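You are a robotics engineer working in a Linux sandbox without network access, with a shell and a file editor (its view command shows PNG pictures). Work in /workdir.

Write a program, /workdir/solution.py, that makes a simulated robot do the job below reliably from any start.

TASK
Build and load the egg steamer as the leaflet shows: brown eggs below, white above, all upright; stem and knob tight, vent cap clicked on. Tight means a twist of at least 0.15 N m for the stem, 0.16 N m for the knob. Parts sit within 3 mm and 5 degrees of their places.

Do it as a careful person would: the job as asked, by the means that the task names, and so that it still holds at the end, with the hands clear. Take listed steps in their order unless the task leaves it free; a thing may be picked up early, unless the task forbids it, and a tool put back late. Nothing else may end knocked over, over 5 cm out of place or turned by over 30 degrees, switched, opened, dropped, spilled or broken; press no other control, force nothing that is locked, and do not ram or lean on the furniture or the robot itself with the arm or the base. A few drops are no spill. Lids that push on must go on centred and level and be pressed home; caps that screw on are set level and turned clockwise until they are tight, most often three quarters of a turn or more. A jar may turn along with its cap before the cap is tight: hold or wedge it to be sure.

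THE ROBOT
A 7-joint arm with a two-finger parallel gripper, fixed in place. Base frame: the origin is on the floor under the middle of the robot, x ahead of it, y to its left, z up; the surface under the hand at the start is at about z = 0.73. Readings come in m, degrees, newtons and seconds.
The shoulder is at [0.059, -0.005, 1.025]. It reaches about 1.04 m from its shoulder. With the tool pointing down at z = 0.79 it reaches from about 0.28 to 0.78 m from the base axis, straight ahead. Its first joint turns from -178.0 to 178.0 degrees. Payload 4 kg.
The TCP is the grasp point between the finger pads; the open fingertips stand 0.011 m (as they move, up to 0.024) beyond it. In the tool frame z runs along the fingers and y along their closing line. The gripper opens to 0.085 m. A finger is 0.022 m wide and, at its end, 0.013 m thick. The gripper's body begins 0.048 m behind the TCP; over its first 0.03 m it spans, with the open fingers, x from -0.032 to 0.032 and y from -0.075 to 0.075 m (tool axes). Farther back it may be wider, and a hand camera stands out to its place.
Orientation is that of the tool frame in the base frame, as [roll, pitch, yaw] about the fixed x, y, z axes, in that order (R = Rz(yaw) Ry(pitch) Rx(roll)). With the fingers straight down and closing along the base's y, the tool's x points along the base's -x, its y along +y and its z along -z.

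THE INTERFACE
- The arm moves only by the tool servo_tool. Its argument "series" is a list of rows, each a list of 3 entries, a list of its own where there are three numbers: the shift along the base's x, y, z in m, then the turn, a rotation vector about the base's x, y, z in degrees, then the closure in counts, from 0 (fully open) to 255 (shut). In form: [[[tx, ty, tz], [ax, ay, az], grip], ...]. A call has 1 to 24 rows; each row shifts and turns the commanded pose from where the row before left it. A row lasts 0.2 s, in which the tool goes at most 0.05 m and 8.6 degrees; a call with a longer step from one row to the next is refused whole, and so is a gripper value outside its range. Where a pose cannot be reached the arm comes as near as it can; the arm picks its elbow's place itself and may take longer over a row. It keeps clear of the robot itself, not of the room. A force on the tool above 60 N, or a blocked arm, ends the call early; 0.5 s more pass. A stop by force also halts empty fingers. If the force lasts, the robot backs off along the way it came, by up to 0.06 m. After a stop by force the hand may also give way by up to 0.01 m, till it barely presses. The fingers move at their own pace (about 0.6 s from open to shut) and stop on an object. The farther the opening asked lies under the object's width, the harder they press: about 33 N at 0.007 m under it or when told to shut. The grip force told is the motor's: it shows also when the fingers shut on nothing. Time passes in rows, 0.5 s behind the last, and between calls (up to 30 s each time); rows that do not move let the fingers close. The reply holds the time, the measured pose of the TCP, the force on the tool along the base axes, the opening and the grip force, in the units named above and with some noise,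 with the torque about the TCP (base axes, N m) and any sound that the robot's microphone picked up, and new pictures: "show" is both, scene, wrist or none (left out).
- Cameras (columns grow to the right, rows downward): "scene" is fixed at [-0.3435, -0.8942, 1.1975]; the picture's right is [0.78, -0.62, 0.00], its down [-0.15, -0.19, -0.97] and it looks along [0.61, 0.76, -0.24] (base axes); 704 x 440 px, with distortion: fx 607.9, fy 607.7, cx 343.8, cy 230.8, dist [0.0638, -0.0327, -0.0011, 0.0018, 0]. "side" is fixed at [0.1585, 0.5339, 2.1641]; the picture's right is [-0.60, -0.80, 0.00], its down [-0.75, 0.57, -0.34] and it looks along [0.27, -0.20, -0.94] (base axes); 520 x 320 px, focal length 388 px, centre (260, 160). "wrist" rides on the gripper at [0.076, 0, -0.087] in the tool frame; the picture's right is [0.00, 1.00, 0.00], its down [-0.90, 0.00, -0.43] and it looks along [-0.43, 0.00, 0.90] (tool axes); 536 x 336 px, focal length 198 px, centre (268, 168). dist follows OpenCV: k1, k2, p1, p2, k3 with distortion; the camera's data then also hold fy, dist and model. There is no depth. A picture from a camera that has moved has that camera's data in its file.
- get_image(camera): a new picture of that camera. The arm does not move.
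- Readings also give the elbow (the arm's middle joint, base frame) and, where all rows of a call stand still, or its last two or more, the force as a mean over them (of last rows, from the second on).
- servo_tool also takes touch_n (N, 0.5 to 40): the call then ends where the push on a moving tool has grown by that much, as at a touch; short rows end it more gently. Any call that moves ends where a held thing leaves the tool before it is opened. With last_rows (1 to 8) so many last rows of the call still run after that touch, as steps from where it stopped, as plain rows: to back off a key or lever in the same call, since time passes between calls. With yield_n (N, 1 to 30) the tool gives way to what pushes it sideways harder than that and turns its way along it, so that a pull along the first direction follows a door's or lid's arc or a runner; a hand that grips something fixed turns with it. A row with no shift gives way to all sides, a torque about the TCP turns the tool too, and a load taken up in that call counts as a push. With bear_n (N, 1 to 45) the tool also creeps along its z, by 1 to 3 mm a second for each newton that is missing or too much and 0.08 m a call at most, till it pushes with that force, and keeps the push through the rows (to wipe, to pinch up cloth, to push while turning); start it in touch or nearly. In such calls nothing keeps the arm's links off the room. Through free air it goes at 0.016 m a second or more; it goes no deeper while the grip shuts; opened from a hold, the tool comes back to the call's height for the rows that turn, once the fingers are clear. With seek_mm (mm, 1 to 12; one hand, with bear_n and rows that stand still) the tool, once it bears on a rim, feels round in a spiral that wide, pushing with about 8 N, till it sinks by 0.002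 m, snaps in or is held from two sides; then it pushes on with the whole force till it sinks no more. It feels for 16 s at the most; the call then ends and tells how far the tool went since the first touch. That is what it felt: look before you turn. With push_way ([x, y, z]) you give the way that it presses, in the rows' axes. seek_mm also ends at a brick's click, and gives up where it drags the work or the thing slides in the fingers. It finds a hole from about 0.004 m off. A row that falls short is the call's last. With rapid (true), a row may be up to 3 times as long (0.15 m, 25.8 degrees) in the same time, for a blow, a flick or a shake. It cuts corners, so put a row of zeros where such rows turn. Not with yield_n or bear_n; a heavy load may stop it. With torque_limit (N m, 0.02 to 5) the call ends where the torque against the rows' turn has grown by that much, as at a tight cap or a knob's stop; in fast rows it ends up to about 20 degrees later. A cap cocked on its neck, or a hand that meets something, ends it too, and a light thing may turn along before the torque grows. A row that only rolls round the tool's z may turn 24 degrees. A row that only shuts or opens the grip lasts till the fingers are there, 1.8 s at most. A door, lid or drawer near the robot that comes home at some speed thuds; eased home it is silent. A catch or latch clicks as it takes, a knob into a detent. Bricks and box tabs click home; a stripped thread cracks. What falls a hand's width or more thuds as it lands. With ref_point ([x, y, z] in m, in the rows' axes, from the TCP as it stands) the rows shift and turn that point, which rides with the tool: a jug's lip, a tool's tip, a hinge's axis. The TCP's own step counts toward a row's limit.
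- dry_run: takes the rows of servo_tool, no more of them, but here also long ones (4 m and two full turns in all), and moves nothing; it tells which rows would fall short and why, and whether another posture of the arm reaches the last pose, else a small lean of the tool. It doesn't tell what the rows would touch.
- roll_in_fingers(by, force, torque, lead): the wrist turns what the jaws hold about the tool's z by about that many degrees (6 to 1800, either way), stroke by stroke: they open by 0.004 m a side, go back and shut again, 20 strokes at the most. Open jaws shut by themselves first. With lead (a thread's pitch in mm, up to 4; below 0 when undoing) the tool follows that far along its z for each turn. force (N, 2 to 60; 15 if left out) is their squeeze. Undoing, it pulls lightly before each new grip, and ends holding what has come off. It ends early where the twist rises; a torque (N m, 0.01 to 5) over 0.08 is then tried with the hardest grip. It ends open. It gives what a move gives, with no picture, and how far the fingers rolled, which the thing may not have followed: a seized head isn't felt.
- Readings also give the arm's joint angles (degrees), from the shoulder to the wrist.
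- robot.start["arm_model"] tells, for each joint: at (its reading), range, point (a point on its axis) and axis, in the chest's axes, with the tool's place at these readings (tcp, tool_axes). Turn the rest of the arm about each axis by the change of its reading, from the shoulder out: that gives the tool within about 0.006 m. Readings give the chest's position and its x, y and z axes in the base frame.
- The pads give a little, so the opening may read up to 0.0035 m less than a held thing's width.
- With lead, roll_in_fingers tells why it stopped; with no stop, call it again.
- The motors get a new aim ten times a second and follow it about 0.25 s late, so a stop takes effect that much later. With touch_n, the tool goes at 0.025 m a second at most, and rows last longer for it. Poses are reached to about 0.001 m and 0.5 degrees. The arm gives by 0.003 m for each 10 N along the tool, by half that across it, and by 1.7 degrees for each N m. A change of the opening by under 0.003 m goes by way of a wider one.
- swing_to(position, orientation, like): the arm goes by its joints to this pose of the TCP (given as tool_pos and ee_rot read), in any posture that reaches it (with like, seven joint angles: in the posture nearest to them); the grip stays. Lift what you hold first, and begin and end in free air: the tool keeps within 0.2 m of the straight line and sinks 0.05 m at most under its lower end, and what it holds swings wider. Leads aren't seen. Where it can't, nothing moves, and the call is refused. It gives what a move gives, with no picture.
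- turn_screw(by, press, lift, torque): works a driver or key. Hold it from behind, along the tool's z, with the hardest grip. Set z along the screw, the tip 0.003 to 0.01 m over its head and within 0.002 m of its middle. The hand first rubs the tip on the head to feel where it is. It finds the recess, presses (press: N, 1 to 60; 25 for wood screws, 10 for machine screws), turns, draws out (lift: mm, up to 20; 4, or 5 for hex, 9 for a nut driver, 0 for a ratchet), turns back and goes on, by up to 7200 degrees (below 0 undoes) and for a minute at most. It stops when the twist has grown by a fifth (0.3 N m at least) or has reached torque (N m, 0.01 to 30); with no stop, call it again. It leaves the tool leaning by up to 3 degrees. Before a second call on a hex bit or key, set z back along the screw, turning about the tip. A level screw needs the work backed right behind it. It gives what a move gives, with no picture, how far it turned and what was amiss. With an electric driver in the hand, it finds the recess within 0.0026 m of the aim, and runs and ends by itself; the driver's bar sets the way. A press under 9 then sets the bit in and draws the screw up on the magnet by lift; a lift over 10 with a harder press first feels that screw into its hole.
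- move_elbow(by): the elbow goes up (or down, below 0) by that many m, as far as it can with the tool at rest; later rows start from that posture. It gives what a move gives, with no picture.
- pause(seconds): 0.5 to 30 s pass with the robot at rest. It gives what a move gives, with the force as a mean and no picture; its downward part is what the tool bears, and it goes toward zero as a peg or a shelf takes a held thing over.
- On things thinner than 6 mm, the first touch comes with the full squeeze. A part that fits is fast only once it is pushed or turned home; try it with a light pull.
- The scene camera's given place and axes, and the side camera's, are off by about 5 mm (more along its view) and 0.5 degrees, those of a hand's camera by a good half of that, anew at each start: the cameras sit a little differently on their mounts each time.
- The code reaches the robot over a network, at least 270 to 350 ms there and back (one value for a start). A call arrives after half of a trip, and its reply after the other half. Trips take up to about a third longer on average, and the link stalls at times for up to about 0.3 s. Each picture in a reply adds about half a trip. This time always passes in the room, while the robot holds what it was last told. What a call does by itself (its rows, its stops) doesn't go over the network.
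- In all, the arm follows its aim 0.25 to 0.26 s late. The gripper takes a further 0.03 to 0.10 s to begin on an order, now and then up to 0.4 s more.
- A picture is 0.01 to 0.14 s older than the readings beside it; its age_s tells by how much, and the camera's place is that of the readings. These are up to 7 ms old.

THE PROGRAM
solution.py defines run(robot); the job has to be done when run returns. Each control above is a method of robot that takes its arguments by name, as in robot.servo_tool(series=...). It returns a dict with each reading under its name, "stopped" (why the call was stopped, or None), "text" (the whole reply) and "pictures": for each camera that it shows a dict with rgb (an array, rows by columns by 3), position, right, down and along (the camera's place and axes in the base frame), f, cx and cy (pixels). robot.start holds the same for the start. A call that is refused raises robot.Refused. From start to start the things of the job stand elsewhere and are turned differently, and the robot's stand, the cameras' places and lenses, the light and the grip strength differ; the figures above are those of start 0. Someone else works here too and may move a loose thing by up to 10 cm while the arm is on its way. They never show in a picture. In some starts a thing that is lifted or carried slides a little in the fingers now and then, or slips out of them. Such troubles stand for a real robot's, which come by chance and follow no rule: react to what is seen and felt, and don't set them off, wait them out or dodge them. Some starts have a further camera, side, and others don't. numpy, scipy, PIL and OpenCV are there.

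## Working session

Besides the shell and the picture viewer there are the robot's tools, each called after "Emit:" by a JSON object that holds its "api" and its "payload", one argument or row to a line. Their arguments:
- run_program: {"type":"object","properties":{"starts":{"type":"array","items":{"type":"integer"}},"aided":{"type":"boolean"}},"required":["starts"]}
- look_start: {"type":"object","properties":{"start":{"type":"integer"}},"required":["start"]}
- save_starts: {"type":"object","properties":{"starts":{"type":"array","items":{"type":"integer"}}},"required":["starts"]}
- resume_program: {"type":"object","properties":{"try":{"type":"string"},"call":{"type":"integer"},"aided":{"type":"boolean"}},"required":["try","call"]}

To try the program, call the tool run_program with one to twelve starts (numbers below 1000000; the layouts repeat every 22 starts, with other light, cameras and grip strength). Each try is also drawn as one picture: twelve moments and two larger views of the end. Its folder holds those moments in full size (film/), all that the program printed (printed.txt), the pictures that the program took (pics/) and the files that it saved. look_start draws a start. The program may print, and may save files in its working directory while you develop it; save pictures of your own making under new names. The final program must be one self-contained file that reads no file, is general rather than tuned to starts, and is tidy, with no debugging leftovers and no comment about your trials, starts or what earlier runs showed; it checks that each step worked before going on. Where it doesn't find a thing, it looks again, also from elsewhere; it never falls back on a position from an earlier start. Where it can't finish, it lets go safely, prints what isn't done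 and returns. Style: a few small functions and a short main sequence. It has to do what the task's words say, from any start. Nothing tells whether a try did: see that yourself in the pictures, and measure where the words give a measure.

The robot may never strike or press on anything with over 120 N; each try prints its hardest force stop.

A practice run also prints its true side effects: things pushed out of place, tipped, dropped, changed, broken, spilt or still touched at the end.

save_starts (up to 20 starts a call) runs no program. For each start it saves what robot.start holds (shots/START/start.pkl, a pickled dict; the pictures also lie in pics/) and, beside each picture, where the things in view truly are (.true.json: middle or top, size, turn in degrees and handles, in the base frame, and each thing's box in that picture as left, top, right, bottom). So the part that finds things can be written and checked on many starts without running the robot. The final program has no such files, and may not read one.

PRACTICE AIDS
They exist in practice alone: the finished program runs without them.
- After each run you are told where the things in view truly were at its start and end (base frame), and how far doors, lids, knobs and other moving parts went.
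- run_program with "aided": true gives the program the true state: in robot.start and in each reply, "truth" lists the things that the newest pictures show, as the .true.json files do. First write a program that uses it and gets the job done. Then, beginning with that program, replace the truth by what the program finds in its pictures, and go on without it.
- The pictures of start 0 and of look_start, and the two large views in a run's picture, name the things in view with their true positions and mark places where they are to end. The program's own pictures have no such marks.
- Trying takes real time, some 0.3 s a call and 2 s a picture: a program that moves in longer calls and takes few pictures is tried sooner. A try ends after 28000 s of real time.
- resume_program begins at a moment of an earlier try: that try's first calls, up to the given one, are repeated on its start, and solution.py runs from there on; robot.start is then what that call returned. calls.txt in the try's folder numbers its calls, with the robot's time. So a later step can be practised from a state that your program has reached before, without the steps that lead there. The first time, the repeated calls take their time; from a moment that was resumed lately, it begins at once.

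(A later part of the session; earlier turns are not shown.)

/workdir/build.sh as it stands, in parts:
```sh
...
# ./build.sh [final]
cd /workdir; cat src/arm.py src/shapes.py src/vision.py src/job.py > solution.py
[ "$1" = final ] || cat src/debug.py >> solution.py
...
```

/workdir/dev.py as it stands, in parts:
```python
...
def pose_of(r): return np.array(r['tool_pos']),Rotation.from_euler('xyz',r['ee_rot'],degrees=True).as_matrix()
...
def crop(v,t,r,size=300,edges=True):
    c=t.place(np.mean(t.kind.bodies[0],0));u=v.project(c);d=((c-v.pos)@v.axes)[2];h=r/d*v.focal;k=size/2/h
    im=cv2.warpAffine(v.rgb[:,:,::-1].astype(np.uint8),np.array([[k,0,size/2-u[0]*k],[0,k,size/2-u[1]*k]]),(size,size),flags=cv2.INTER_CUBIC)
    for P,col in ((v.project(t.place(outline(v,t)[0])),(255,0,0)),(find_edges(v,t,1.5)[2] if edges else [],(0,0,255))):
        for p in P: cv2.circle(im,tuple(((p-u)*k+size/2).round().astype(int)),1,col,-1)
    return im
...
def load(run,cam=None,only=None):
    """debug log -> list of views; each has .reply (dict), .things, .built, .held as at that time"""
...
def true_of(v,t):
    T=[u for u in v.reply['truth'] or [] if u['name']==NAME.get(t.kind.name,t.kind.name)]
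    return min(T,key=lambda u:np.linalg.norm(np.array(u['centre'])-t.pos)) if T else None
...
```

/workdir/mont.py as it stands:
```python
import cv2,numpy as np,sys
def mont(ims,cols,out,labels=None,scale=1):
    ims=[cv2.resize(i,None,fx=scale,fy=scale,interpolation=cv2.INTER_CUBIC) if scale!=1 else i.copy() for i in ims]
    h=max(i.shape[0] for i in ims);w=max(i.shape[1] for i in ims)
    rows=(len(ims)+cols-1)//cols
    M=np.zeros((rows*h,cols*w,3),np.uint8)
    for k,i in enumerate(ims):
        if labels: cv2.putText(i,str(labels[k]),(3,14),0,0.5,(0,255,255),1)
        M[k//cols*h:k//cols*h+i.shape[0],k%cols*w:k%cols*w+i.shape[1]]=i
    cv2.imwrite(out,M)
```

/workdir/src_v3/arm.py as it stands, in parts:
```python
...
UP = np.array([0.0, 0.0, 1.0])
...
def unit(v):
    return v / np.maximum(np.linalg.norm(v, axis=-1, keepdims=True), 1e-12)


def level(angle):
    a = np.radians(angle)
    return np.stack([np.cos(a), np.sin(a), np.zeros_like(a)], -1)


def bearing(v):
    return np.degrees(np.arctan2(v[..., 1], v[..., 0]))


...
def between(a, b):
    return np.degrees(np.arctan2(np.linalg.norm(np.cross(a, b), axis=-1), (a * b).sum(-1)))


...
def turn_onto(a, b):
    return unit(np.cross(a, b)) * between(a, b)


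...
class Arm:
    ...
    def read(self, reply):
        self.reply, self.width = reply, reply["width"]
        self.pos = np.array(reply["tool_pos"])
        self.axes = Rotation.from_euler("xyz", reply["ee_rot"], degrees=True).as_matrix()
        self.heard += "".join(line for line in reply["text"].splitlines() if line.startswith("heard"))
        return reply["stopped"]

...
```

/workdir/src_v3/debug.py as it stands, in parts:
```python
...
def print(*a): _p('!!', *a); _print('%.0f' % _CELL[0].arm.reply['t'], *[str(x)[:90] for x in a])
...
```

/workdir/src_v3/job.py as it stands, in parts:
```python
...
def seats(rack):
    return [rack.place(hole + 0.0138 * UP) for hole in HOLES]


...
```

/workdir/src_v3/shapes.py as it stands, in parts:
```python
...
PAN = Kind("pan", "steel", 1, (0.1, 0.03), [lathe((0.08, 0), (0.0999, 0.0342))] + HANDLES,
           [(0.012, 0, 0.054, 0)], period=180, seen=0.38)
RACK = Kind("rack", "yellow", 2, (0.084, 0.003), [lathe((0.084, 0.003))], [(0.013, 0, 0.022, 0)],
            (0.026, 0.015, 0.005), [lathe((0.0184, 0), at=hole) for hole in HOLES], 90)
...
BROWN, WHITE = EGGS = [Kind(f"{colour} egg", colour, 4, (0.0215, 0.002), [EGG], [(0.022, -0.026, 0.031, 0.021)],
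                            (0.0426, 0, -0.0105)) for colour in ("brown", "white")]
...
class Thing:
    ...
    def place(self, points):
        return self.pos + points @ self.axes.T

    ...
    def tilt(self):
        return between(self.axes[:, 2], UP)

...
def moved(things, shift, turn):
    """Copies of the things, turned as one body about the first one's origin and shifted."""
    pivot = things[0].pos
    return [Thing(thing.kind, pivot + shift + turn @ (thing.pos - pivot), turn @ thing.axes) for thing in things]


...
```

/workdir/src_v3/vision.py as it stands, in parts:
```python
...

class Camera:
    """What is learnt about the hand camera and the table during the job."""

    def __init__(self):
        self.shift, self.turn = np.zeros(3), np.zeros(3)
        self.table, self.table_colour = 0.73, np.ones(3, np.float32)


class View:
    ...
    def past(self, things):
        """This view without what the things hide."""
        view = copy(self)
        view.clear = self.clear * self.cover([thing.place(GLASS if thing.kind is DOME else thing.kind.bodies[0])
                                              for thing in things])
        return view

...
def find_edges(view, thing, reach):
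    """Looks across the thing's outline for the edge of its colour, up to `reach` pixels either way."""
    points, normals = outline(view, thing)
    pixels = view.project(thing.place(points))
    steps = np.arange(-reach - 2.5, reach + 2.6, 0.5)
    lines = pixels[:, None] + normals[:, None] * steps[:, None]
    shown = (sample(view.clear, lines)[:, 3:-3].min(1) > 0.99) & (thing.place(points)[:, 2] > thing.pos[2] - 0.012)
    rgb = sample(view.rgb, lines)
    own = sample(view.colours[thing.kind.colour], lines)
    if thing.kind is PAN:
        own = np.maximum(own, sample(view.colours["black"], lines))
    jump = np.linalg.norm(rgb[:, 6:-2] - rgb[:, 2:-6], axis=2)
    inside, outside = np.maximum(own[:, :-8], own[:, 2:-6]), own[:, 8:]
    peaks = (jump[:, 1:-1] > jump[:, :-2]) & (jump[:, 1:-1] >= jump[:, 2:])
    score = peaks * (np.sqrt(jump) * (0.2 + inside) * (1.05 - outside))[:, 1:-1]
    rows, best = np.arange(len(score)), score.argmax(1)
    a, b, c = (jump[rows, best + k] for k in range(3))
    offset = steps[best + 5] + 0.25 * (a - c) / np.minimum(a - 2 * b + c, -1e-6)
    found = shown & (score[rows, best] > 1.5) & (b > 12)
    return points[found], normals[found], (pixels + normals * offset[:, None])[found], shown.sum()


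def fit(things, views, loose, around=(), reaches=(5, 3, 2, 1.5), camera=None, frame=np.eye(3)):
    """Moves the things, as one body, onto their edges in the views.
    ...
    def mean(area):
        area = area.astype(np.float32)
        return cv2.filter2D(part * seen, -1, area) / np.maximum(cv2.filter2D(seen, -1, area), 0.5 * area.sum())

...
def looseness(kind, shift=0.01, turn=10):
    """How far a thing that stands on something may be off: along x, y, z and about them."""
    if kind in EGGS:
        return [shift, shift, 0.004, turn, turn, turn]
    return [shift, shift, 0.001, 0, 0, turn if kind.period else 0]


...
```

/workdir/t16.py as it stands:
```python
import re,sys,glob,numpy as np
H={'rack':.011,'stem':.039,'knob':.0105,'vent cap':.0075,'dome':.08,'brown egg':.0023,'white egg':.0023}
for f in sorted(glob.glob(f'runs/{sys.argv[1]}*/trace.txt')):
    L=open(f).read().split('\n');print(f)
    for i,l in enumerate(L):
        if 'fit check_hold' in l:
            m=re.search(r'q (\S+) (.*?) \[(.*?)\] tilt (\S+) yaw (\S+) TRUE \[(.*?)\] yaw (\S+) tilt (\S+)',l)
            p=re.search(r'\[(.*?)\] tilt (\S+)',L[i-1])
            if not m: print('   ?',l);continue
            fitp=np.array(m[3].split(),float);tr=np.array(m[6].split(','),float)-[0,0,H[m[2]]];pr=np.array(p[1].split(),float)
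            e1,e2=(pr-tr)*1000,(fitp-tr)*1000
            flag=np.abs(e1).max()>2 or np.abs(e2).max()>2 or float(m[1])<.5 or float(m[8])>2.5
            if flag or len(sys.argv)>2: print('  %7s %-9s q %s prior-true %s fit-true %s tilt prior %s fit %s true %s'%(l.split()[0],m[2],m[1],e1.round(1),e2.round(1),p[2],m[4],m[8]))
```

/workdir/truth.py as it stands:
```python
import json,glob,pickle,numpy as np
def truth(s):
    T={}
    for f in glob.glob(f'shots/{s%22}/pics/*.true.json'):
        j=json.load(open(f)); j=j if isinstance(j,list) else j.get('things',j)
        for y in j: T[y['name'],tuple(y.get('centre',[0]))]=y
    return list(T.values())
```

```bash
cd /workdir
cat > t17.py <<'E'
from dev import *
V=load('022_start45',only=[16,17,21,22]);W=load('022_start58',only=[79,80,81,76,77])
ims=[]
for i in (16,17,21,22):
    v=V[i];pan=[t for t in v.things if t.kind is PAN][0];w=v.past([v.held]) if v.held else v
    ims.append(crop(w,pan,.15,420))
for i in (76,77,79,80,81):
    v=W[i];egg=min([t for t in v.things if t.kind is BROWN],key=lambda t:np.linalg.norm(t.pos[:2]-[.346,-.313]))
    if i!=76: ims.append(crop(v,egg,.05,420))
mont(ims,4,'v/a.png')
E
python3 t17.py; grep -B14 -A3 'seat_egg' runs/022_start58/trace.txt | grep 'fit load' | cut -c1-170 | head -20
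```

```text
 688.2   fit load_eggs 4v 1t q 0.56 brown egg [ 0.2879 -0.364   0.7659] tilt 4.5@29 yaw -74.5 TRUE [0.289, -0.364, 0.768] yaw 153.0 tilt 2
 688.2   fit load_eggs 4v 1t q 0.66 brown egg [ 0.3448 -0.3137  0.7649] tilt 4.5@118 yaw 90.7 TRUE [0.346, -0.313, 0.767] yaw -14.0 tilt 2
 688.2   fit load_eggs 4v 1t q 0.59 brown egg [ 0.237  -0.3071  0.7658] tilt 1.6@-22 yaw 166.0 TRUE [0.238, -0.307, 0.768] yaw -164.0 tilt 1
 688.2   fit load_eggs 4v 1t q 0.65 brown egg [ 0.2941 -0.2566  0.766 ] tilt 1.8@-75 yaw -167.2 TRUE [0.295, -0.257, 0.768] yaw -160.0 tilt 2
 768.1   fit load_eggs 4v 1t q 0.66 brown egg [ 0.3448 -0.3139  0.7648] tilt 5.4@130 yaw 88.3 TRUE [0.346, -0.313, 0.767] yaw -15.0 tilt 2
 768.1   fit load_eggs 4v 1t q 0.60 brown egg [ 0.2366 -0.3066  0.7657] tilt 1.4@-38 yaw 164.5 TRUE [0.238, -0.307, 0.768] yaw -165.0 tilt 1
 768.1   fit load_eggs 4v 1t q 0.67 brown egg [ 0.294  -0.2564  0.7658] tilt 2.5@-95 yaw -160.7 TRUE [0.295, -0.256, 0.768] yaw -160.0 tilt 2
 768.1   fit load_eggs 4v 1t q 0.58 brown egg [ 0.2873 -0.3642  0.7655] tilt 1.5@-60 yaw -76.3 TRUE [0.288, -0.364, 0.768] yaw 155.0 tilt 1
```

View /workdir/v/a.png

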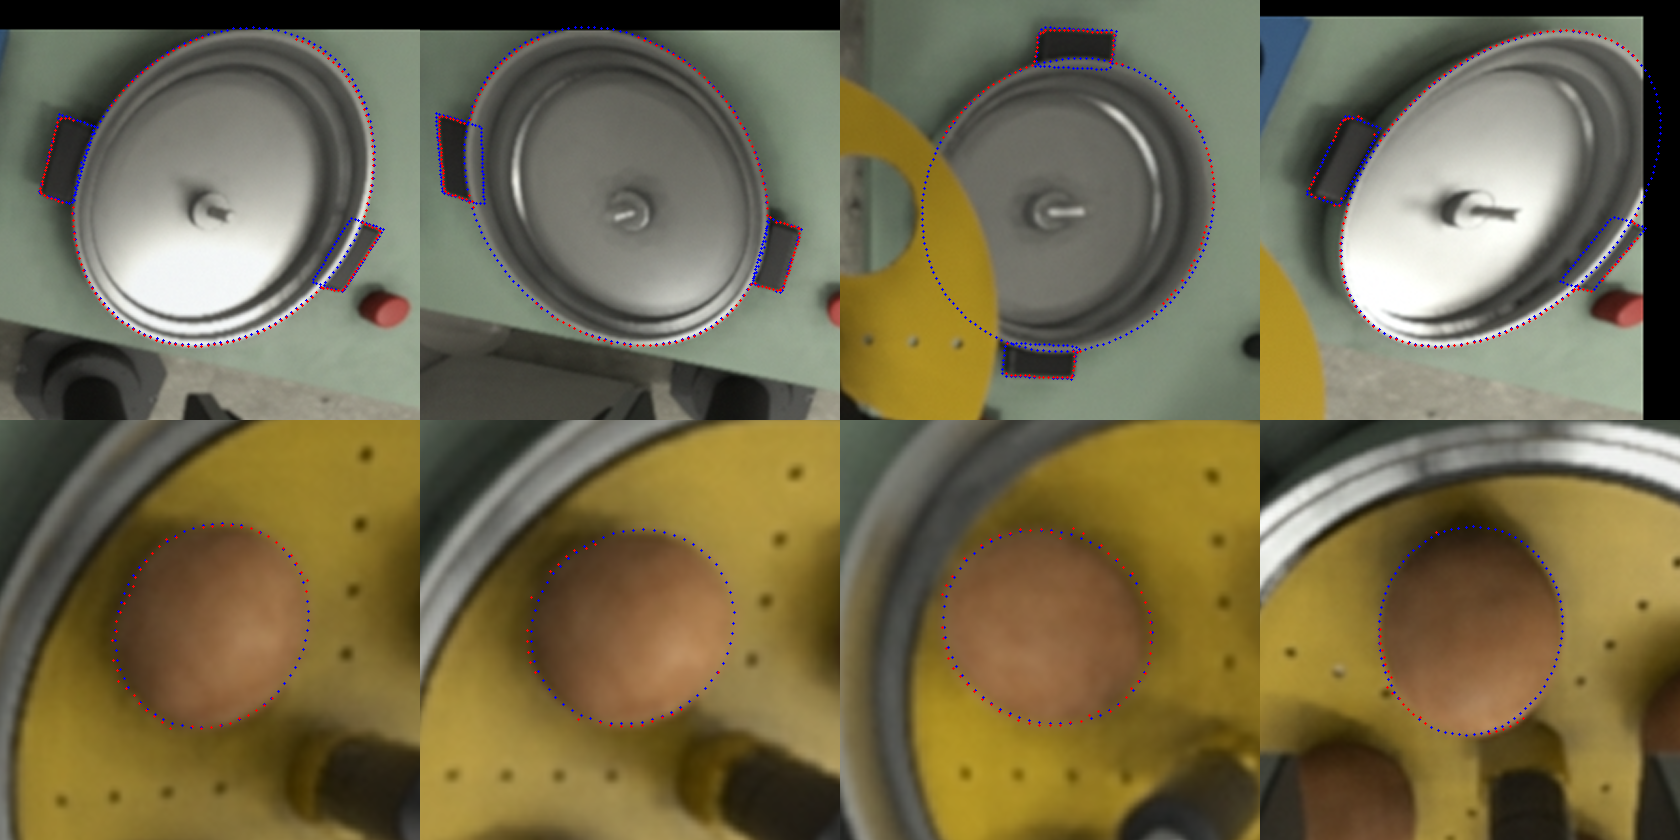

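```bash
cd /workdir && python3 - <<'E'
import re
s=open('src/vision.py').read()
s=s.replace("""    jump = np.linalg.norm(rgb[:, 6:-2] - rgb[:, 2:-6], axis=2)
""","""    change, hue = rgb[:, 6:-2] - rgb[:, 2:-6], unit(rgb[:, 4:-4] + 10)
    jump = np.hypot(np.linalg.norm(change, axis=2), HUE * np.linalg.norm(np.cross(change, hue), axis=2))
""").replace("& (b > 12)","& (b > LEAST)")
s=s.replace("class Camera:","HUE, LEAST = 0.0, 12\n\n\nclass Camera:")
open('src/vision.py','w').write(s)
E
cat > t18.py <<'E'
from dev import *
import dev
CFG=[(0,12),(0,8),(2,12),(3,12),(5,16)]
R={c:{} for c in CFG}
def add(c,k,x): R[c].setdefault(k,[]).append(x)
for s in sys.argv[1:]:
    L=pickle.load(open(glob.glob(f'runs/{s}*/log.pkl')[0],'rb'));tags=[r['tag'] for r in L];nb=[len(r['built']) for r in L];del L
    ins=[i for i in range(len(tags)-3) if tags[i:i+4]==['inspect']*4 and (i==0 or tags[i-1]!='inspect')]
    pan=[i for i in range(len(tags)) if nb[i]==1 and tags[i]=='set_on']
    hold=[i for i in range(len(tags)) if tags[i]=='seat_egg']
    rch=[i for i in range(len(tags)) if tags[i]=='reach']
    V=load(s,only={i+k for i in ins for k in range(4)}|set(pan+hold+rch))
    for c in CFG:
        dev.HUE,dev.LEAST=c
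        for i in ins:
            vs=V[i:i+4];v=vs[0]
            if not any(t.kind in EGGS for t in v.built): continue
            base=[t for t in v.built if t.kind is RACK][-1];grp=[base]+[t for t in v.built if t is not base]
            q,G=fit(grp,vs,looseness(RACK),[t for t in v.things if t not in grp]);add(c,'group',[q])
            for e in G:
                if e.kind in EGGS and e.pos[2]>base.pos[2]:
                    q,(f,)=fit([e],vs,looseness(e.kind,.003),[t for t in G if t is not e]);T=true_of(v,f)
                    if T and T['tilt']<10: add(c,e.kind.name,[q,f.tilt()-T['tilt'],f.tilt(),1000*np.linalg.norm((f.pos-T['centre'])[:2]),1000*(f.pos[2]-T['centre'][2])])
        for i in pan:
            v=V[i];p=v.built[0];w=v.past([v.held])
            add(c,'pan',[fit([p],[w],[.002,.002,0,0,0,0])[0],max(fit(moved([p],.02*level(a),np.eye(3)),[w],[.002,.002,0,0,0,0])[0] for a in np.arange(0.,360,90))])
        for i in hold:
            v=V[i];P,A=pose_of(v.reply['pose']);q,(f,)=fit([v.held],[v],[0.002, 0.0005, 0.002, 1, 3, 1], (), (12, 8, 5, 3, 2, 1.5), frame=A);T=true_of(v,f)
            add(c,'hold '+f.kind.name,[q,f.tilt()-T['tilt'],1000*np.linalg.norm((f.pos-T['centre'])[:2]),1000*(f.pos[2]-T['centre'][2])])
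        for i in rch:
            v=V[i];P,A=pose_of(v.reply['pose']);t=min([t for t in v.things if t.kind.grip],key=lambda t:np.linalg.norm(t.place(t.kind.grip[1]*UP)-P+.07*UP));o=[u for u in v.things if u is not t]
            add(c,'reach '+t.kind.name,[fit([t],[v],[.002,.002,0,0,0,0],o)[0],max(fit(moved([t],.015*level(a),np.eye(3)),[v],[.002,.002,0,0,0,0],o)[0] for a in np.arange(0.,360,90))])
    del V
np.set_printoptions(precision=2)
for k in R[CFG[0]]:
    print(k,len(R[CFG[0]][k]))
    for c in CFG:
        A=np.array(R[c][k]);print('   ',c,'mean',A.mean(0),'sd',A.std(0),'min',A.min(0),'max',A.max(0))
E
time python3 t18.py 022_start45 022_start46 022_start47 022_start48 022_start49 022_start50 022_start51 022_start58
```

```text
pan 11
    (0, 12) mean [0.46 0.1 ] sd [0.11 0.03] min [0.34 0.08] max [0.7  0.15]
    (0, 8) mean [0.47 0.11] sd [0.11 0.03] min [0.35 0.08] max [0.7  0.16]
    (2, 12) mean [0.49 0.11] sd [0.11 0.03] min [0.36 0.07] max [0.71 0.15]
    (3, 12) mean [0.49 0.11] sd [0.1  0.03] min [0.38 0.08] max [0.71 0.15]
    (5, 16) mean [0.51 0.1 ] sd [0.1  0.03] min [0.41 0.07] max [0.71 0.15]
reach rack 18
    (0, 12) mean [0.88 0.07] sd [0.21 0.05] min [0.01 0.04] max [0.96 0.2 ]
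    (0, 8) mean [0.88 0.07] sd [0.21 0.05] min [0.01 0.04] max [0.96 0.2 ]
    (2, 12) mean [0.83 0.05] sd [0.2  0.02] min [0.01 0.04] max [0.93 0.09]
    (3, 12) mean [0.73 0.06] sd [0.18 0.04] min [0.01 0.03] max [0.83 0.22]
    (5, 16) mean [0.61 0.08] sd [0.15 0.08] min [0.02 0.03] max [0.69 0.4 ]
group 36
    (0, 12) mean [0.57] sd [0.04] min [0.47] max [0.64]
    (0, 8) mean [0.57] sd [0.05] min [0.47] max [0.64]
    (2, 12) mean [0.56] sd [0.06] min [0.43] max [0.69]
    (3, 12) mean [0.54] sd [0.07] min [0.41] max [0.69]
    (5, 16) mean [0.49] sd [0.07] min [0.38] max [0.67]
brown egg 56
    (0, 12) mean [ 0.65  0.96  2.71  0.72 -1.54] sd [0.06 1.21 1.65 0.39 0.53] min [ 0.47 -2.54  0.46  0.2  -2.51] max [ 0.72  4.01  9.79  1.79 -0.32]
    (0, 8) mean [ 0.65  0.85  2.6   0.71 -1.54] sd [0.05 1.18 1.66 0.39 0.54] min [ 0.49 -2.44  0.51  0.17 -2.52] max [ 0.72  3.86 10.12  1.79 -0.3 ]
    (2, 12) mean [ 0.7   0.86  2.61  0.66 -1.45] sd [0.06 1.18 1.58 0.36 0.55] min [ 0.49 -1.79  0.67  0.08 -2.55] max [ 0.77  3.93  9.63  1.44 -0.2 ]
    (3, 12) mean [ 0.7   0.91  2.66  0.65 -1.39] sd [0.06 1.34 1.61 0.35 0.55] min [ 0.51 -1.54  0.15  0.08 -2.55] max [ 0.79  4.52  9.22  1.36 -0.09]
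    (5, 16) mean [ 0.67  1.23  2.98  0.64 -1.29] sd [0.06 1.72 1.84 0.35 0.56] min [ 0.51 -1.84  0.65  0.11 -2.38] max [0.77 5.46 9.78 1.37 0.08]
white egg 32
    (0, 12) mean [ 0.74  0.78  2.03  0.6  -1.55] sd [0.07 1.2  1.01 0.24 0.57] min [ 0.55 -1.57  0.39  0.04 -2.75] max [ 0.87  3.51  4.51  1.05 -0.69]
    (0, 8) mean [ 0.74  0.75  2.    0.6  -1.55] sd [0.07 1.16 0.96 0.24 0.58] min [ 0.55 -1.59  0.41  0.03 -2.75] max [ 0.87  3.35  4.35  1.04 -0.67]
    (2, 12) mean [ 0.8   1.66  2.91  0.62 -1.39] sd [0.06 1.17 1.14 0.24 0.59] min [ 0.63 -0.86  0.14  0.1  -2.61] max [ 0.87  3.81  5.2   1.17 -0.57]
    (3, 12) mean [ 0.79  2.09  3.34  0.63 -1.33] sd [0.06 1.35 1.32 0.23 0.59] min [ 0.65 -0.77  0.23  0.06 -2.58] max [ 0.87  4.88  6.44  1.03 -0.47]
    (5, 16) mean [ 0.77  2.75  4.    0.65 -1.24] sd [0.05 1.65 1.54 0.23 0.61] min [ 0.65 -0.72  0.94  0.07 -2.59] max [ 0.86  6.42  6.82  1.07 -0.34]
hold brown egg 36
    (0, 12) mean [ 0.78 -0.79  0.69 -2.06] sd [0.1  0.88 0.37 0.68] min [ 0.54 -3.67  0.15 -3.57] max [ 0.95  0.66  1.69 -0.73]
    (0, 8) mean [ 0.79 -0.79  0.7  -2.06] sd [0.1  0.89 0.38 0.68] min [ 0.54 -3.67  0.15 -3.56] max [ 0.95  0.66  1.71 -0.73]
    (2, 12) mean [ 0.8  -0.88  0.7  -2.09] sd [0.09 0.84 0.4  0.69] min [ 0.56 -3.32  0.06 -3.57] max [ 0.94  0.43  1.86 -0.8 ]
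    (3, 12) mean [ 0.8  -0.88  0.72 -2.1 ] sd [0.09 0.87 0.41 0.7 ] min [ 0.53 -3.79  0.03 -3.6 ] max [ 0.94  0.33  1.93 -0.77]
    (5, 16) mean [ 0.78 -0.87  0.76 -2.23] sd [0.1  0.92 0.45 0.75] min [ 0.55 -3.78  0.05 -3.75] max [ 0.93  0.49  2.15 -0.75]
hold white egg 33
    (0, 12) mean [ 0.73 -0.5   0.76 -2.24] sd [0.21 0.99 0.41 1.47] min [ 0.15 -2.64  0.19 -9.58] max [ 0.97  2.32  1.96 -0.69]
    (0, 8) mean [ 0.73 -0.48  0.77 -2.27] sd [0.21 0.99 0.41 1.46] min [ 0.15 -2.63  0.25 -9.58] max [ 0.97  2.32  1.96 -0.69]
    (2, 12) mean [ 0.76 -0.54  0.81 -2.31] sd [0.22 1.03 0.44 1.52] min [ 0.11 -2.67  0.25 -9.58] max [ 0.97  2.3   2.07 -0.63]
    (3, 12) mean [ 0.75 -0.57  0.8  -2.31] sd [0.22 1.08 0.4  1.54] min [ 0.13 -2.66  0.22 -9.68] max [ 0.97  2.29  1.94 -0.65]
    (5, 16) mean [ 0.73 -0.69  0.84 -2.27] sd [0.2  0.96 0.5  1.22] min [ 0.14 -3.07  0.12 -7.61] max [ 0.95  1.37  2.77 -0.72]
reach stem 14
    (0, 12) mean [0.71 0.2 ] sd [0.1  0.03] min [0.5  0.15] max [0.87 0.26]
    (0, 8) mean [0.71 0.21] sd [0.1  0.03] min [0.51 0.16] max [0.87 0.26]
    (2, 12) mean [0.72 0.2 ] sd [0.1  0.04] min [0.5  0.14] max [0.87 0.26]
    (3, 12) mean [0.72 0.2 ] sd [0.1  0.03] min [0.51 0.13] max [0.87 0.24]
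    (5, 16) mean [0.67 0.23] sd [0.13 0.08] min [0.48 0.16] max [0.87 0.39]
reach brown egg 39
    (0, 12) mean [0.79 0.08] sd [0.16 0.04] min [0.2  0.03] max [0.95 0.14]
    (0, 8) mean [0.8  0.09] sd [0.16 0.04] min [0.2  0.03] max [0.95 0.15]
    (2, 12) mean [0.81 0.09] sd [0.15 0.04] min [0.22 0.03] max [0.95 0.16]
    (3, 12) mean [0.81 0.09] sd [0.15 0.04] min [0.22 0.03] max [0.95 0.16]
    (5, 16) mean [0.8 0.1] sd [0.15 0.05] min [0.24 0.03] max [0.94 0.2 ]
reach knob 14
    (0, 12) mean [0.78 0.2 ] sd [0.1  0.16] min [0.62 0.04] max [0.94 0.42]
    (0, 8) mean [0.78 0.2 ] sd [0.1  0.15] min [0.62 0.04] max [0.94 0.42]
    (2, 12) mean [0.77 0.2 ] sd [0.08 0.16] min [0.62 0.04] max [0.92 0.42]
    (3, 12) mean [0.77 0.2 ] sd [0.06 0.16] min [0.66 0.03] max [0.88 0.45]
    (5, 16) mean [0.75 0.18] sd [0.07 0.13] min [0.59 0.04] max [0.87 0.4 ]
reach white egg 35
    (0, 12) mean [0.89 0.1 ] sd [0.16 0.04] min [0.   0.01] max [0.96 0.18]
    (0, 8) mean [0.89 0.1 ] sd [0.16 0.03] min [0.   0.01] max [0.96 0.18]
    (2, 12) mean [0.89 0.1 ] sd [0.16 0.04] min [0.   0.01] max [0.96 0.18]
    (3, 12) mean [0.89 0.11] sd [0.16 0.04] min [0.   0.01] max [0.96 0.18]
    (5, 16) mean [0.86 0.11] sd [0.16 0.05] min [0.   0.01] max [0.96 0.24]
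reach dome 7
    (0, 12) mean [0.94 0.13] sd [0.03 0.11] min [0.88 0.04] max [0.98 0.34]
    (0, 8) mean [0.93 0.12] sd [0.03 0.1 ] min [0.88 0.04] max [0.98 0.35]
    (2, 12) mean [0.94 0.13] sd [0.03 0.11] min [0.88 0.04] max [0.98 0.35]
    (3, 12) mean [0.94 0.14] sd [0.03 0.11] min [0.88 0.04] max [0.98 0.35]
    (5, 16) mean [0.93 0.12] sd [0.03 0.1 ] min [0.88 0.04] max [0.97 0.33]
reach vent cap 12
    (0, 12) mean [0.77 0.1 ] sd [0.07 0.06] min [0.65 0.04] max [0.87 0.2 ]
    (0, 8) mean [0.77 0.1 ] sd [0.07 0.06] min [0.65 0.04] max [0.87 0.2 ]
    (2, 12) mean [0.72 0.12] sd [0.06 0.1 ] min [0.61 0.04] max [0.82 0.37]
    (3, 12) mean [0.69 0.1 ] sd [0.08 0.07] min [0.53 0.04] max [0.84 0.24]
    (5, 16) mean [0.63 0.13] sd [0.11 0.1 ] min [0.47 0.04] max [0.84 0.34]
real	6m25.410s
user	6m23.718s
sys	0m1.310s
```

```bash
cd /workdir && cp src_v3/vision.py src/vision.py && sed -i 's/& (b > 12)/\& (b > 9)/' src/vision.py && cat > t19.py <<'E'
from dev import *
import dev
CFG=[(.003,.004,10),(.001,.001,10),(.0003,.0005,10),(.0001,.0002,10),(.0003,.0005,3)]
R={c:[] for c in CFG}
for s in sys.argv[1:]:
    L=pickle.load(open(glob.glob(f'runs/{s}*/log.pkl')[0],'rb'));tags=[r['tag'] for r in L];nb=[len(r['built']) for r in L];del L
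    ins=[i for i in range(len(tags)-3) if tags[i:i+4]==['inspect']*4 and (i==0 or tags[i-1]!='inspect') and nb[i] in (7,13)]
    V=load(s,only={i+k for i in ins for k in range(4)})
    for i in ins:
        vs=V[i:i+4];v=vs[0]
        base=[t for t in v.built if t.kind is RACK][-1];grp=[base]+[t for t in v.built if t is not base]
        q,G=fit(grp,vs,looseness(RACK),[t for t in v.things if t not in grp])
        q,(rk,)=fit([G[0]],vs,looseness(RACK,.002,3),G[1:])
        for e in G:
            if e.kind in EGGS and e.pos[2]>base.pos[2]:
                seat=min(seats(rk),key=lambda p:np.linalg.norm(p-e.pos));T=true_of(v,e)
                for c in CFG:
                    q,(f,)=fit([Thing(e.kind,seat,np.eye(3))],vs,[c[0],c[0],c[1],c[2],c[2],0],[t for t in G if t is not e])
                    R[c].append([q,T['tilt'],f.tilt(),bearing(f.axes[:,2]),*(1000*(f.pos-seat)),e.kind is WHITE])
    del V
np.set_printoptions(precision=2)
pickle.dump(R,open('v/t19.pkl','wb'))
for c in CFG:
    A=np.array(R[c]);d=A[:,2]-A[:,1];print(c,'q',A[:,0].mean().round(2),A[:,0].min().round(2),'d',d.mean().round(2),d.std().round(2),d.min().round(1),d.max().round(1),'shift',A[:,4:7].mean(0),A[:,4:7].std(0))
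    for t in sorted(set(A[:,1])): print('    true',t,np.sort(A[A[:,1]==t,2]).round(1).tolist())
E
time python3 t19.py 022_start46 022_start47 022_start48 022_start49 022_start50 022_start51 022_start58
```

```text
(0.003, 0.004, 10) q 0.69 0.47 d 0.79 1.16 -2.1 3.7 shift [-0.18 -0.03 -0.6 ] [0.57 0.61 0.38]
    true 0.0 [0.9, 1.4, 2.0, 3.1]
    true 1.0 [0.2, 0.4, 0.4, 0.5, 0.5, 0.6, 0.8, 0.8, 0.9, 1.0, 1.0, 1.1, 1.2, 1.2, 1.3, 1.3, 1.4, 1.5, 1.5, 1.5, 1.6, 1.7, 1.7, 1.7, 1.7, 1.8, 1.9, 1.9, 2.0, 2.0, 2.0, 2.1, 2.1, 2.2, 2.3, 2.3, 2.4, 2.4, 2.5, 2.5, 2.6, 2.8, 2.9, 3.0, 3.1, 3.2, 3.2, 3.2, 3.8, 3.8, 4.4, 4.5, 4.7]
    true 2.0 [0.4, 1.1, 1.2, 1.8, 2.0, 2.0, 2.2, 2.2, 2.3, 2.3, 2.4, 2.5, 4.2, 4.3, 4.3, 4.4]
    true 3.0 [0.9, 1.5, 2.4, 2.8, 2.8, 2.8, 2.8, 3.0, 3.2, 3.2, 4.0, 5.4]
    true 4.0 [4.5, 6.0]
    true 9.0 [9.6]
(0.001, 0.001, 10) q 0.69 0.49 d 0.84 1.17 -2.0 3.6 shift [-0.18 -0.03 -0.56] [0.56 0.59 0.33]
    true 0.0 [0.7, 1.4, 1.9, 3.2]
    true 1.0 [0.2, 0.4, 0.5, 0.6, 0.6, 0.6, 0.8, 0.8, 0.9, 1.1, 1.1, 1.1, 1.2, 1.2, 1.3, 1.4, 1.4, 1.4, 1.4, 1.6, 1.6, 1.6, 1.7, 1.7, 1.7, 1.7, 1.7, 1.9, 1.9, 1.9, 2.1, 2.1, 2.1, 2.3, 2.5, 2.6, 2.7, 2.7, 2.8, 2.8, 2.9, 2.9, 2.9, 3.0, 3.3, 3.3, 3.3, 3.5, 3.6, 3.8, 4.3, 4.4, 4.6]
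    true 2.0 [0.4, 1.1, 1.2, 1.9, 2.2, 2.2, 2.3, 2.3, 2.4, 2.5, 2.6, 2.7, 4.1, 4.6, 4.6, 4.8]
    true 3.0 [1.0, 1.6, 2.4, 2.7, 2.7, 2.8, 2.8, 2.9, 3.3, 3.5, 4.1, 5.3]
    true 4.0 [4.5, 6.1]
    true 9.0 [9.8]
(0.0003, 0.0005, 10) q 0.67 0.46 d 1.33 1.58 -1.6 7.6 shift [-0.11 -0.02 -0.46] [0.39 0.41 0.28]
    true 0.0 [1.1, 1.2, 1.3, 3.3]
    true 1.0 [0.2, 0.6, 0.6, 0.6, 0.7, 0.7, 0.7, 0.8, 0.9, 1.0, 1.1, 1.1, 1.2, 1.4, 1.5, 1.5, 1.6, 1.7, 1.8, 1.9, 1.9, 1.9, 2.0, 2.0, 2.2, 2.2, 2.3, 2.3, 2.4, 2.5, 2.5, 2.6, 2.8, 2.8, 2.8, 3.0, 3.0, 3.2, 3.3, 3.3, 3.4, 3.5, 3.6, 3.8, 3.8, 4.0, 4.3, 4.3, 4.6, 4.9, 5.1, 6.7, 8.6]
    true 2.0 [0.4, 0.6, 1.2, 1.6, 2.2, 2.4, 2.8, 3.0, 3.1, 3.1, 3.3, 3.5, 4.6, 4.8, 5.5, 6.0]
    true 3.0 [1.5, 2.1, 2.4, 2.6, 2.8, 3.5, 3.5, 4.1, 4.3, 4.4, 5.8, 7.0]
    true 4.0 [6.2, 6.5]
    true 9.0 [10.2]
(0.0001, 0.0002, 10) q 0.59 0.36 d 3.21 2.88 -2.1 13.6 shift [-0.01 -0.   -0.21] [0.08 0.11 0.15]
    true 0.0 [0.7, 1.4, 2.0, 7.6]
    true 1.0 [0.1, 0.7, 0.8, 0.8, 1.2, 1.2, 1.4, 1.8, 1.8, 1.9, 2.0, 2.2, 2.3, 2.3, 2.4, 2.4, 2.7, 3.0, 3.2, 3.3, 3.4, 3.4, 3.5, 3.5, 3.5, 3.8, 3.8, 3.9, 4.1, 4.3, 4.3, 4.3, 4.3, 4.3, 4.5, 4.8, 4.9, 4.9, 4.9, 5.1, 5.1, 6.3, 6.4, 6.6, 6.8, 6.9, 7.0, 7.3, 8.4, 8.7, 10.0, 12.1, 14.6]
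    true 2.0 [1.4, 1.6, 1.7, 2.6, 2.7, 3.1, 3.4, 4.2, 4.7, 4.7, 5.5, 5.8, 8.0, 8.3, 8.6, 8.7]
    true 3.0 [0.9, 2.4, 3.1, 3.2, 4.0, 5.2, 5.3, 5.3, 7.8, 8.9, 9.9, 13.0]
    true 4.0 [10.5, 11.9]
    true 9.0 [15.0]
(0.0003, 0.0005, 3) q 0.67 0.44 d 0.58 1.16 -2.5 3.6 shift [-0.11 -0.01 -0.48] [0.4  0.43 0.28]
    true 0.0 [0.6, 0.9, 1.1, 3.1]
    true 1.0 [0.2, 0.5, 0.5, 0.5, 0.6, 0.6, 0.6, 0.6, 0.7, 0.8, 0.9, 0.9, 0.9, 1.1, 1.2, 1.2, 1.3, 1.4, 1.5, 1.5, 1.5, 1.5, 1.6, 1.7, 1.7, 1.7, 1.8, 1.8, 1.9, 2.0, 2.0, 2.1, 2.1, 2.1, 2.1, 2.2, 2.2, 2.4, 2.6, 2.6, 2.7, 2.7, 2.8, 2.8, 3.0, 3.0, 3.1, 3.1, 3.2, 3.5, 3.9, 4.1, 4.6]
    true 2.0 [0.3, 0.6, 0.9, 1.1, 1.6, 1.9, 1.9, 1.9, 2.0, 2.1, 2.5, 2.9, 3.5, 3.5, 3.7, 4.3]
    true 3.0 [1.2, 1.7, 2.0, 2.2, 2.3, 2.3, 2.7, 3.1, 3.2, 3.3, 4.4, 5.0]
    true 4.0 [4.6, 4.8]
    true 9.0 [6.5]
real	1m12.860s
user	1m12.203s
sys	0m0.582s
```

```bash
cd /workdir && cat > t20.py <<'E'
from dev import *
CFG=[(1,3,.0005),(3,3,.0005),(6,6,.0005),(3,3,.0002)]
out=[]
for s in sys.argv[1:]:
    L=pickle.load(open(glob.glob(f'runs/{s}*/log.pkl')[0],'rb'));tags=[r['tag'] for r in L]
    hold=[i for i in range(len(tags)) if tags[i]=='seat_egg'];TR=[r['truth'] for r in L];del L
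    V=load(s,only=set(hold))
    for i in hold:
        v=V[i];P,A=pose_of(v.reply['pose']);T=true_of(v,v.held)
        if T['tilt']>20: continue
        seat=v.held.pos-.06*UP
        after=[t for t in TR[i+1] if t['name']=='large egg' and np.linalg.norm(np.array(t['centre'])-seat)<.012] or [t for t in TR[i+2] if t['name']=='large egg' and np.linalg.norm(np.array(t['centre'])-seat)<.012]
        row=[]
        for c in CFG:
            q,(f,)=fit([v.held],[v],[0.002,c[2],0.002,c[0],c[1],1], (), (12, 8, 5, 3, 2, 1.5), frame=A)
            r=turn_onto(UP,f.axes[:,2])@A;row+=[q,f.tilt(),r[0],r[1]]
        out.append([T['tilt'],after[0]['tilt'] if after else -1,v.held.kind is WHITE,between(A[:,2],-UP)]+row)
    del V
A=np.array(out,float);A=A[np.argsort(A[:,0])];np.set_printoptions(precision=1,threshold=100000)
print(A[:,[0,1,2,3,5,6,7,8,9,10,11,13,14,15]])
for k,c in enumerate(CFG):
    ok=A[:,4+4*k]>.4;d=A[ok,5+4*k]-A[ok,0];print(c,d.mean().round(2),d.std().round(2),np.corrcoef(A[ok,5+4*k],A[ok,0])[0,1].round(2))
E
time python3 t20.py 022_start46 022_start47 022_start48 022_start49 022_start50 022_start51 022_start58
```

```text
[[  0.    2.    1.   19.3   0.4   0.2  -0.3   0.9   0.9   0.8  -0.2   1.7   1.6  -0.4]
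 [  1.    9.    0.   10.6   1.4  -0.1  -1.4   0.8   1.4  -0.3  -1.3   2.2  -0.4  -2.2]
 [  1.    1.    0.    0.9   0.7   0.4   0.5   0.8   0.9   0.8   0.5   1.1   0.8   0.7]
 [  1.    3.    0.    0.7   0.6  -0.    0.6   0.8   0.5  -0.1   0.5   1.   -0.2   1. ]
 [  1.    1.    1.    1.6   0.6   0.6  -0.2   0.8   1.2   1.1  -0.3   1.4   1.3  -0.5]
 [  1.    1.    1.    0.9   0.    0.    0.    0.7   0.4   0.2   0.3   0.5   0.3   0.4]
 [  1.    1.    1.    0.3   0.5  -0.   -0.5   0.3   5.   -3.3  -3.8  18.7   4.2 -18.3]
 [  1.    1.    0.    0.9   1.   -0.7  -0.7   0.7   1.5  -1.4  -0.6   2.1  -1.7  -1.2]
 [  1.    1.    0.    1.2   0.6  -0.   -0.6   0.7   0.7   0.1  -0.7   0.9   0.2  -0.9]
 [  1.    1.    0.    1.3   0.5  -0.4  -0.2   0.8   1.   -1.   -0.    1.1  -1.1  -0.1]
 [  1.    1.    1.    1.5   0.4   0.2   0.3   0.9   0.3   0.1   0.3   0.6   0.1   0.6]
 [  1.    2.    0.    1.2   0.9  -0.3  -0.9   0.7   1.2  -0.6  -1.    2.   -0.9  -1.8]
 [  1.    0.    0.    0.6   0.5   0.   -0.5   0.8   0.6   0.2  -0.5   0.9   0.3  -0.9]
 [  1.    1.    0.   10.9   0.4  -0.4   0.1   0.9   1.1  -1.    0.3   1.4  -1.3   0.4]
 [  1.    1.    1.    2.3   0.4   0.1  -0.4   0.9   0.4   0.1  -0.4   0.6   0.2  -0.6]
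 [  1.    1.    0.    0.6   0.6   0.2  -0.6   0.8   0.6   0.2  -0.6   1.5   0.3  -1.5]
 [  1.    4.    0.   10.    0.4   0.4  -0.2   0.7   0.7   0.6  -0.3   0.9   0.6  -0.7]
 [  1.    1.    0.    1.    0.8   0.8  -0.2   0.8   1.7   1.7  -0.1   1.9   1.8  -0.4]
 [  1.    0.    1.    5.4   0.9   0.3  -0.8   0.4   2.3   2.2  -0.1   4.1   4.1  -0.1]
 [  1.    1.    1.    1.2   0.7  -0.1  -0.7   0.7   0.7  -0.   -0.7   1.    0.   -1. ]
 [  1.    1.    0.    9.6   0.3  -0.3   0.1   0.9   1.1  -1.1   0.    1.4  -1.3  -0.3]
 [  1.    1.    1.    1.3   0.2  -0.1   0.2   0.8   0.6   0.3  -0.6   0.9   0.3  -0.8]
 [  1.    0.    1.    1.7   1.9   0.5  -1.8   0.9   2.5   1.   -2.2   3.5   1.2  -3.3]
 [  1.    1.    0.    0.9   0.4  -0.1  -0.4   0.8   0.4  -0.2  -0.3   0.6  -0.2  -0.5]
 [  1.    1.    1.    0.6   0.4  -0.3   0.2   0.8   0.7  -0.6   0.2   0.8  -0.8   0.2]
 [  1.    3.    0.    3.6   0.9  -0.2  -0.9   0.9   0.9  -0.1  -0.9   1.4  -0.2  -1.4]
 [  1.    3.    1.    1.    2.3   0.1  -2.3   0.6   1.8   0.2  -1.8   6.3   0.1  -6.3]
 [  1.    1.    1.    0.3   0.9  -0.2  -0.8   0.9   0.7  -0.4  -0.6   1.6  -0.3  -1.5]
 [  1.    1.    0.   10.2   0.4  -0.3   0.1   0.9   1.   -0.9   0.4   1.1  -1.    0.5]
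 [  1.    1.    0.   16.    0.4   0.4  -0.1   0.9   1.2   1.2  -0.3   1.5   1.5  -0.1]
 [  1.    3.    0.    1.6   0.7   0.3   0.6   0.8   0.8   0.4   0.7   1.1   0.4   1. ]
 [  1.    1.    1.    1.1   0.6   0.4  -0.5   0.4   0.6   0.3  -0.5   2.4   0.9  -2.2]
 [  1.    1.    0.   10.8   0.5  -0.   -0.5   0.8   0.7   0.2  -0.7   1.    0.7  -0.6]
 [  1.    1.    0.    0.4   0.7   0.6  -0.4   0.8   1.3   1.2  -0.4   2.2   1.5  -1.7]
 [  1.    1.    0.    1.    0.8  -0.8  -0.    0.9   1.4  -1.4  -0.    1.6  -1.6  -0. ]
 [  1.    1.    1.    4.7   1.3   0.4   1.2   0.9   1.3   0.6   1.2   1.8   0.5   1.7]
 [  1.    2.    0.    7.5   1.7   0.5  -1.6   0.9   2.3   0.5  -2.3   3.4   0.9  -3.3]
 [  1.    0.    0.    1.    0.5  -0.3  -0.4   0.8   0.4  -0.3  -0.4   0.5  -0.2  -0.4]
 [  2.    2.    0.   18.5   0.2  -0.1   0.2   0.8   0.6  -0.5   0.4   1.2  -0.7   1. ]
 [  2.    1.    1.    8.8   1.2   0.3  -1.1   0.8   1.1   0.5  -1.    1.5   0.5  -1.4]
 [  2.    1.    1.    2.1   0.9   0.1  -0.9   0.7   0.8   0.1  -0.8   2.3  -0.   -2.3]
 [  2.    1.    1.    1.2   2.8   0.2  -2.8   0.6   3.    0.7  -2.9   7.    1.3  -6.9]
 [  2.    3.    0.   10.4   1.4   0.1  -1.4   0.8   1.8   1.   -1.6   3.3   1.5  -2.9]
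 [  2.    4.    0.    1.4   1.3  -1.   -0.8   0.8   1.9  -1.9  -0.1   2.   -2.   -0.3]
 [  2.    1.    1.    2.1   1.3  -0.1  -1.3   0.8   1.3  -0.   -1.3   2.    0.1  -2. ]
 [  2.    1.    1.   19.1   1.   -0.5   0.8   0.9   2.2  -1.8   1.    3.   -2.    2.1]
 [  2.    2.    1.    1.7   0.2  -0.   -0.2   0.3   0.2  -0.1  -0.2   8.5   5.2  -6.7]
 [  2.    1.    0.   12.    1.5  -0.1  -1.5   0.9   1.6  -0.4  -1.5   2.9  -0.4  -2.9]
 [  2.    3.    0.    9.3   0.6  -0.4  -0.4   0.9   2.   -1.9  -0.8   2.5  -2.1  -1.3]
 [  2.    3.    1.   18.4   1.1  -0.3   1.1   0.9   1.1  -0.5   1.    1.6  -0.8   1.4]
 [  2.    1.    1.    1.8   1.5  -0.3  -1.4   0.8   1.2  -0.5  -1.1   5.5  -0.5  -5.5]
 [  2.    3.    0.   12.4   1.3  -0.5  -1.2   0.8   1.4  -0.7  -1.2   2.1  -0.7  -1.9]
 [  2.    1.    1.    1.2   0.5   0.5   0.    0.9   0.7   0.7   0.    0.8   0.8   0. ]
 [  2.    1.    1.    2.7   1.9  -0.3  -1.8   0.7   2.   -0.7  -1.9   4.2  -0.9  -4.1]
 [  2.    2.    1.    1.3   0.4  -0.    0.4   0.6   0.4   0.3   0.3   1.3   1.    0.8]
 [  3.    1.    1.    7.5   0.9  -0.5  -0.8   0.9   1.2  -0.8  -0.8   1.3  -0.9  -0.9]
 [  3.    1.    0.   14.3   1.3   0.7  -1.1   0.6   2.9   2.5  -1.3   5.7   3.8  -4.3]
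 [  3.    2.    0.    2.7   2.4  -0.8  -2.3   0.7   3.5  -2.9  -2.    4.8  -3.6  -3.2]
 [  3.    2.    0.    2.4   0.3   0.    0.3   0.8   0.2   0.2  -0.    0.4   0.1   0.3]
 [  3.    3.    0.    0.7   0.6  -0.6  -0.2   0.9   1.3  -1.2  -0.4   1.6  -1.5  -0.6]
 [  3.    3.    0.    2.1   0.9  -0.5  -0.7   0.7   1.1  -1.1  -0.4   1.3  -1.2  -0.6]
 [  3.    2.    1.    3.8   1.   -0.8  -0.6   0.9   1.7  -1.7  -0.4   2.1  -1.9  -0.8]
 [  3.    2.    0.   16.8   0.8   0.6  -0.5   1.    1.9   1.8   0.    2.3   2.2   0. ]
 [  4.    2.    0.    7.8   0.3  -0.2   0.3   0.6   1.3  -1.3   0.    2.   -2.   -0.3]
 [  4.    3.    1.    6.5   1.4   0.1  -1.4   0.5   1.5   0.4  -1.4   4.6   3.1  -3.3]
 [  5.    6.    1.   40.4   5.3  -1.   -5.2   0.9   5.7  -1.6  -5.5   5.9  -2.4  -5.2]
 [  6.    5.    1.   40.    5.9  -1.   -5.8   1.    5.9  -1.1  -5.8   6.1  -1.3  -5.9]]
(1, 3, 0.0005) -0.69 0.89 0.63
(3, 3, 0.0005) -0.36 0.87 0.67
(6, 6, 0.0005) 0.41 1.4 0.51
(3, 3, 0.0002) -0.02 1.3 0.41
real	0m15.946s
user	0m15.513s
sys	0m0.376s
```

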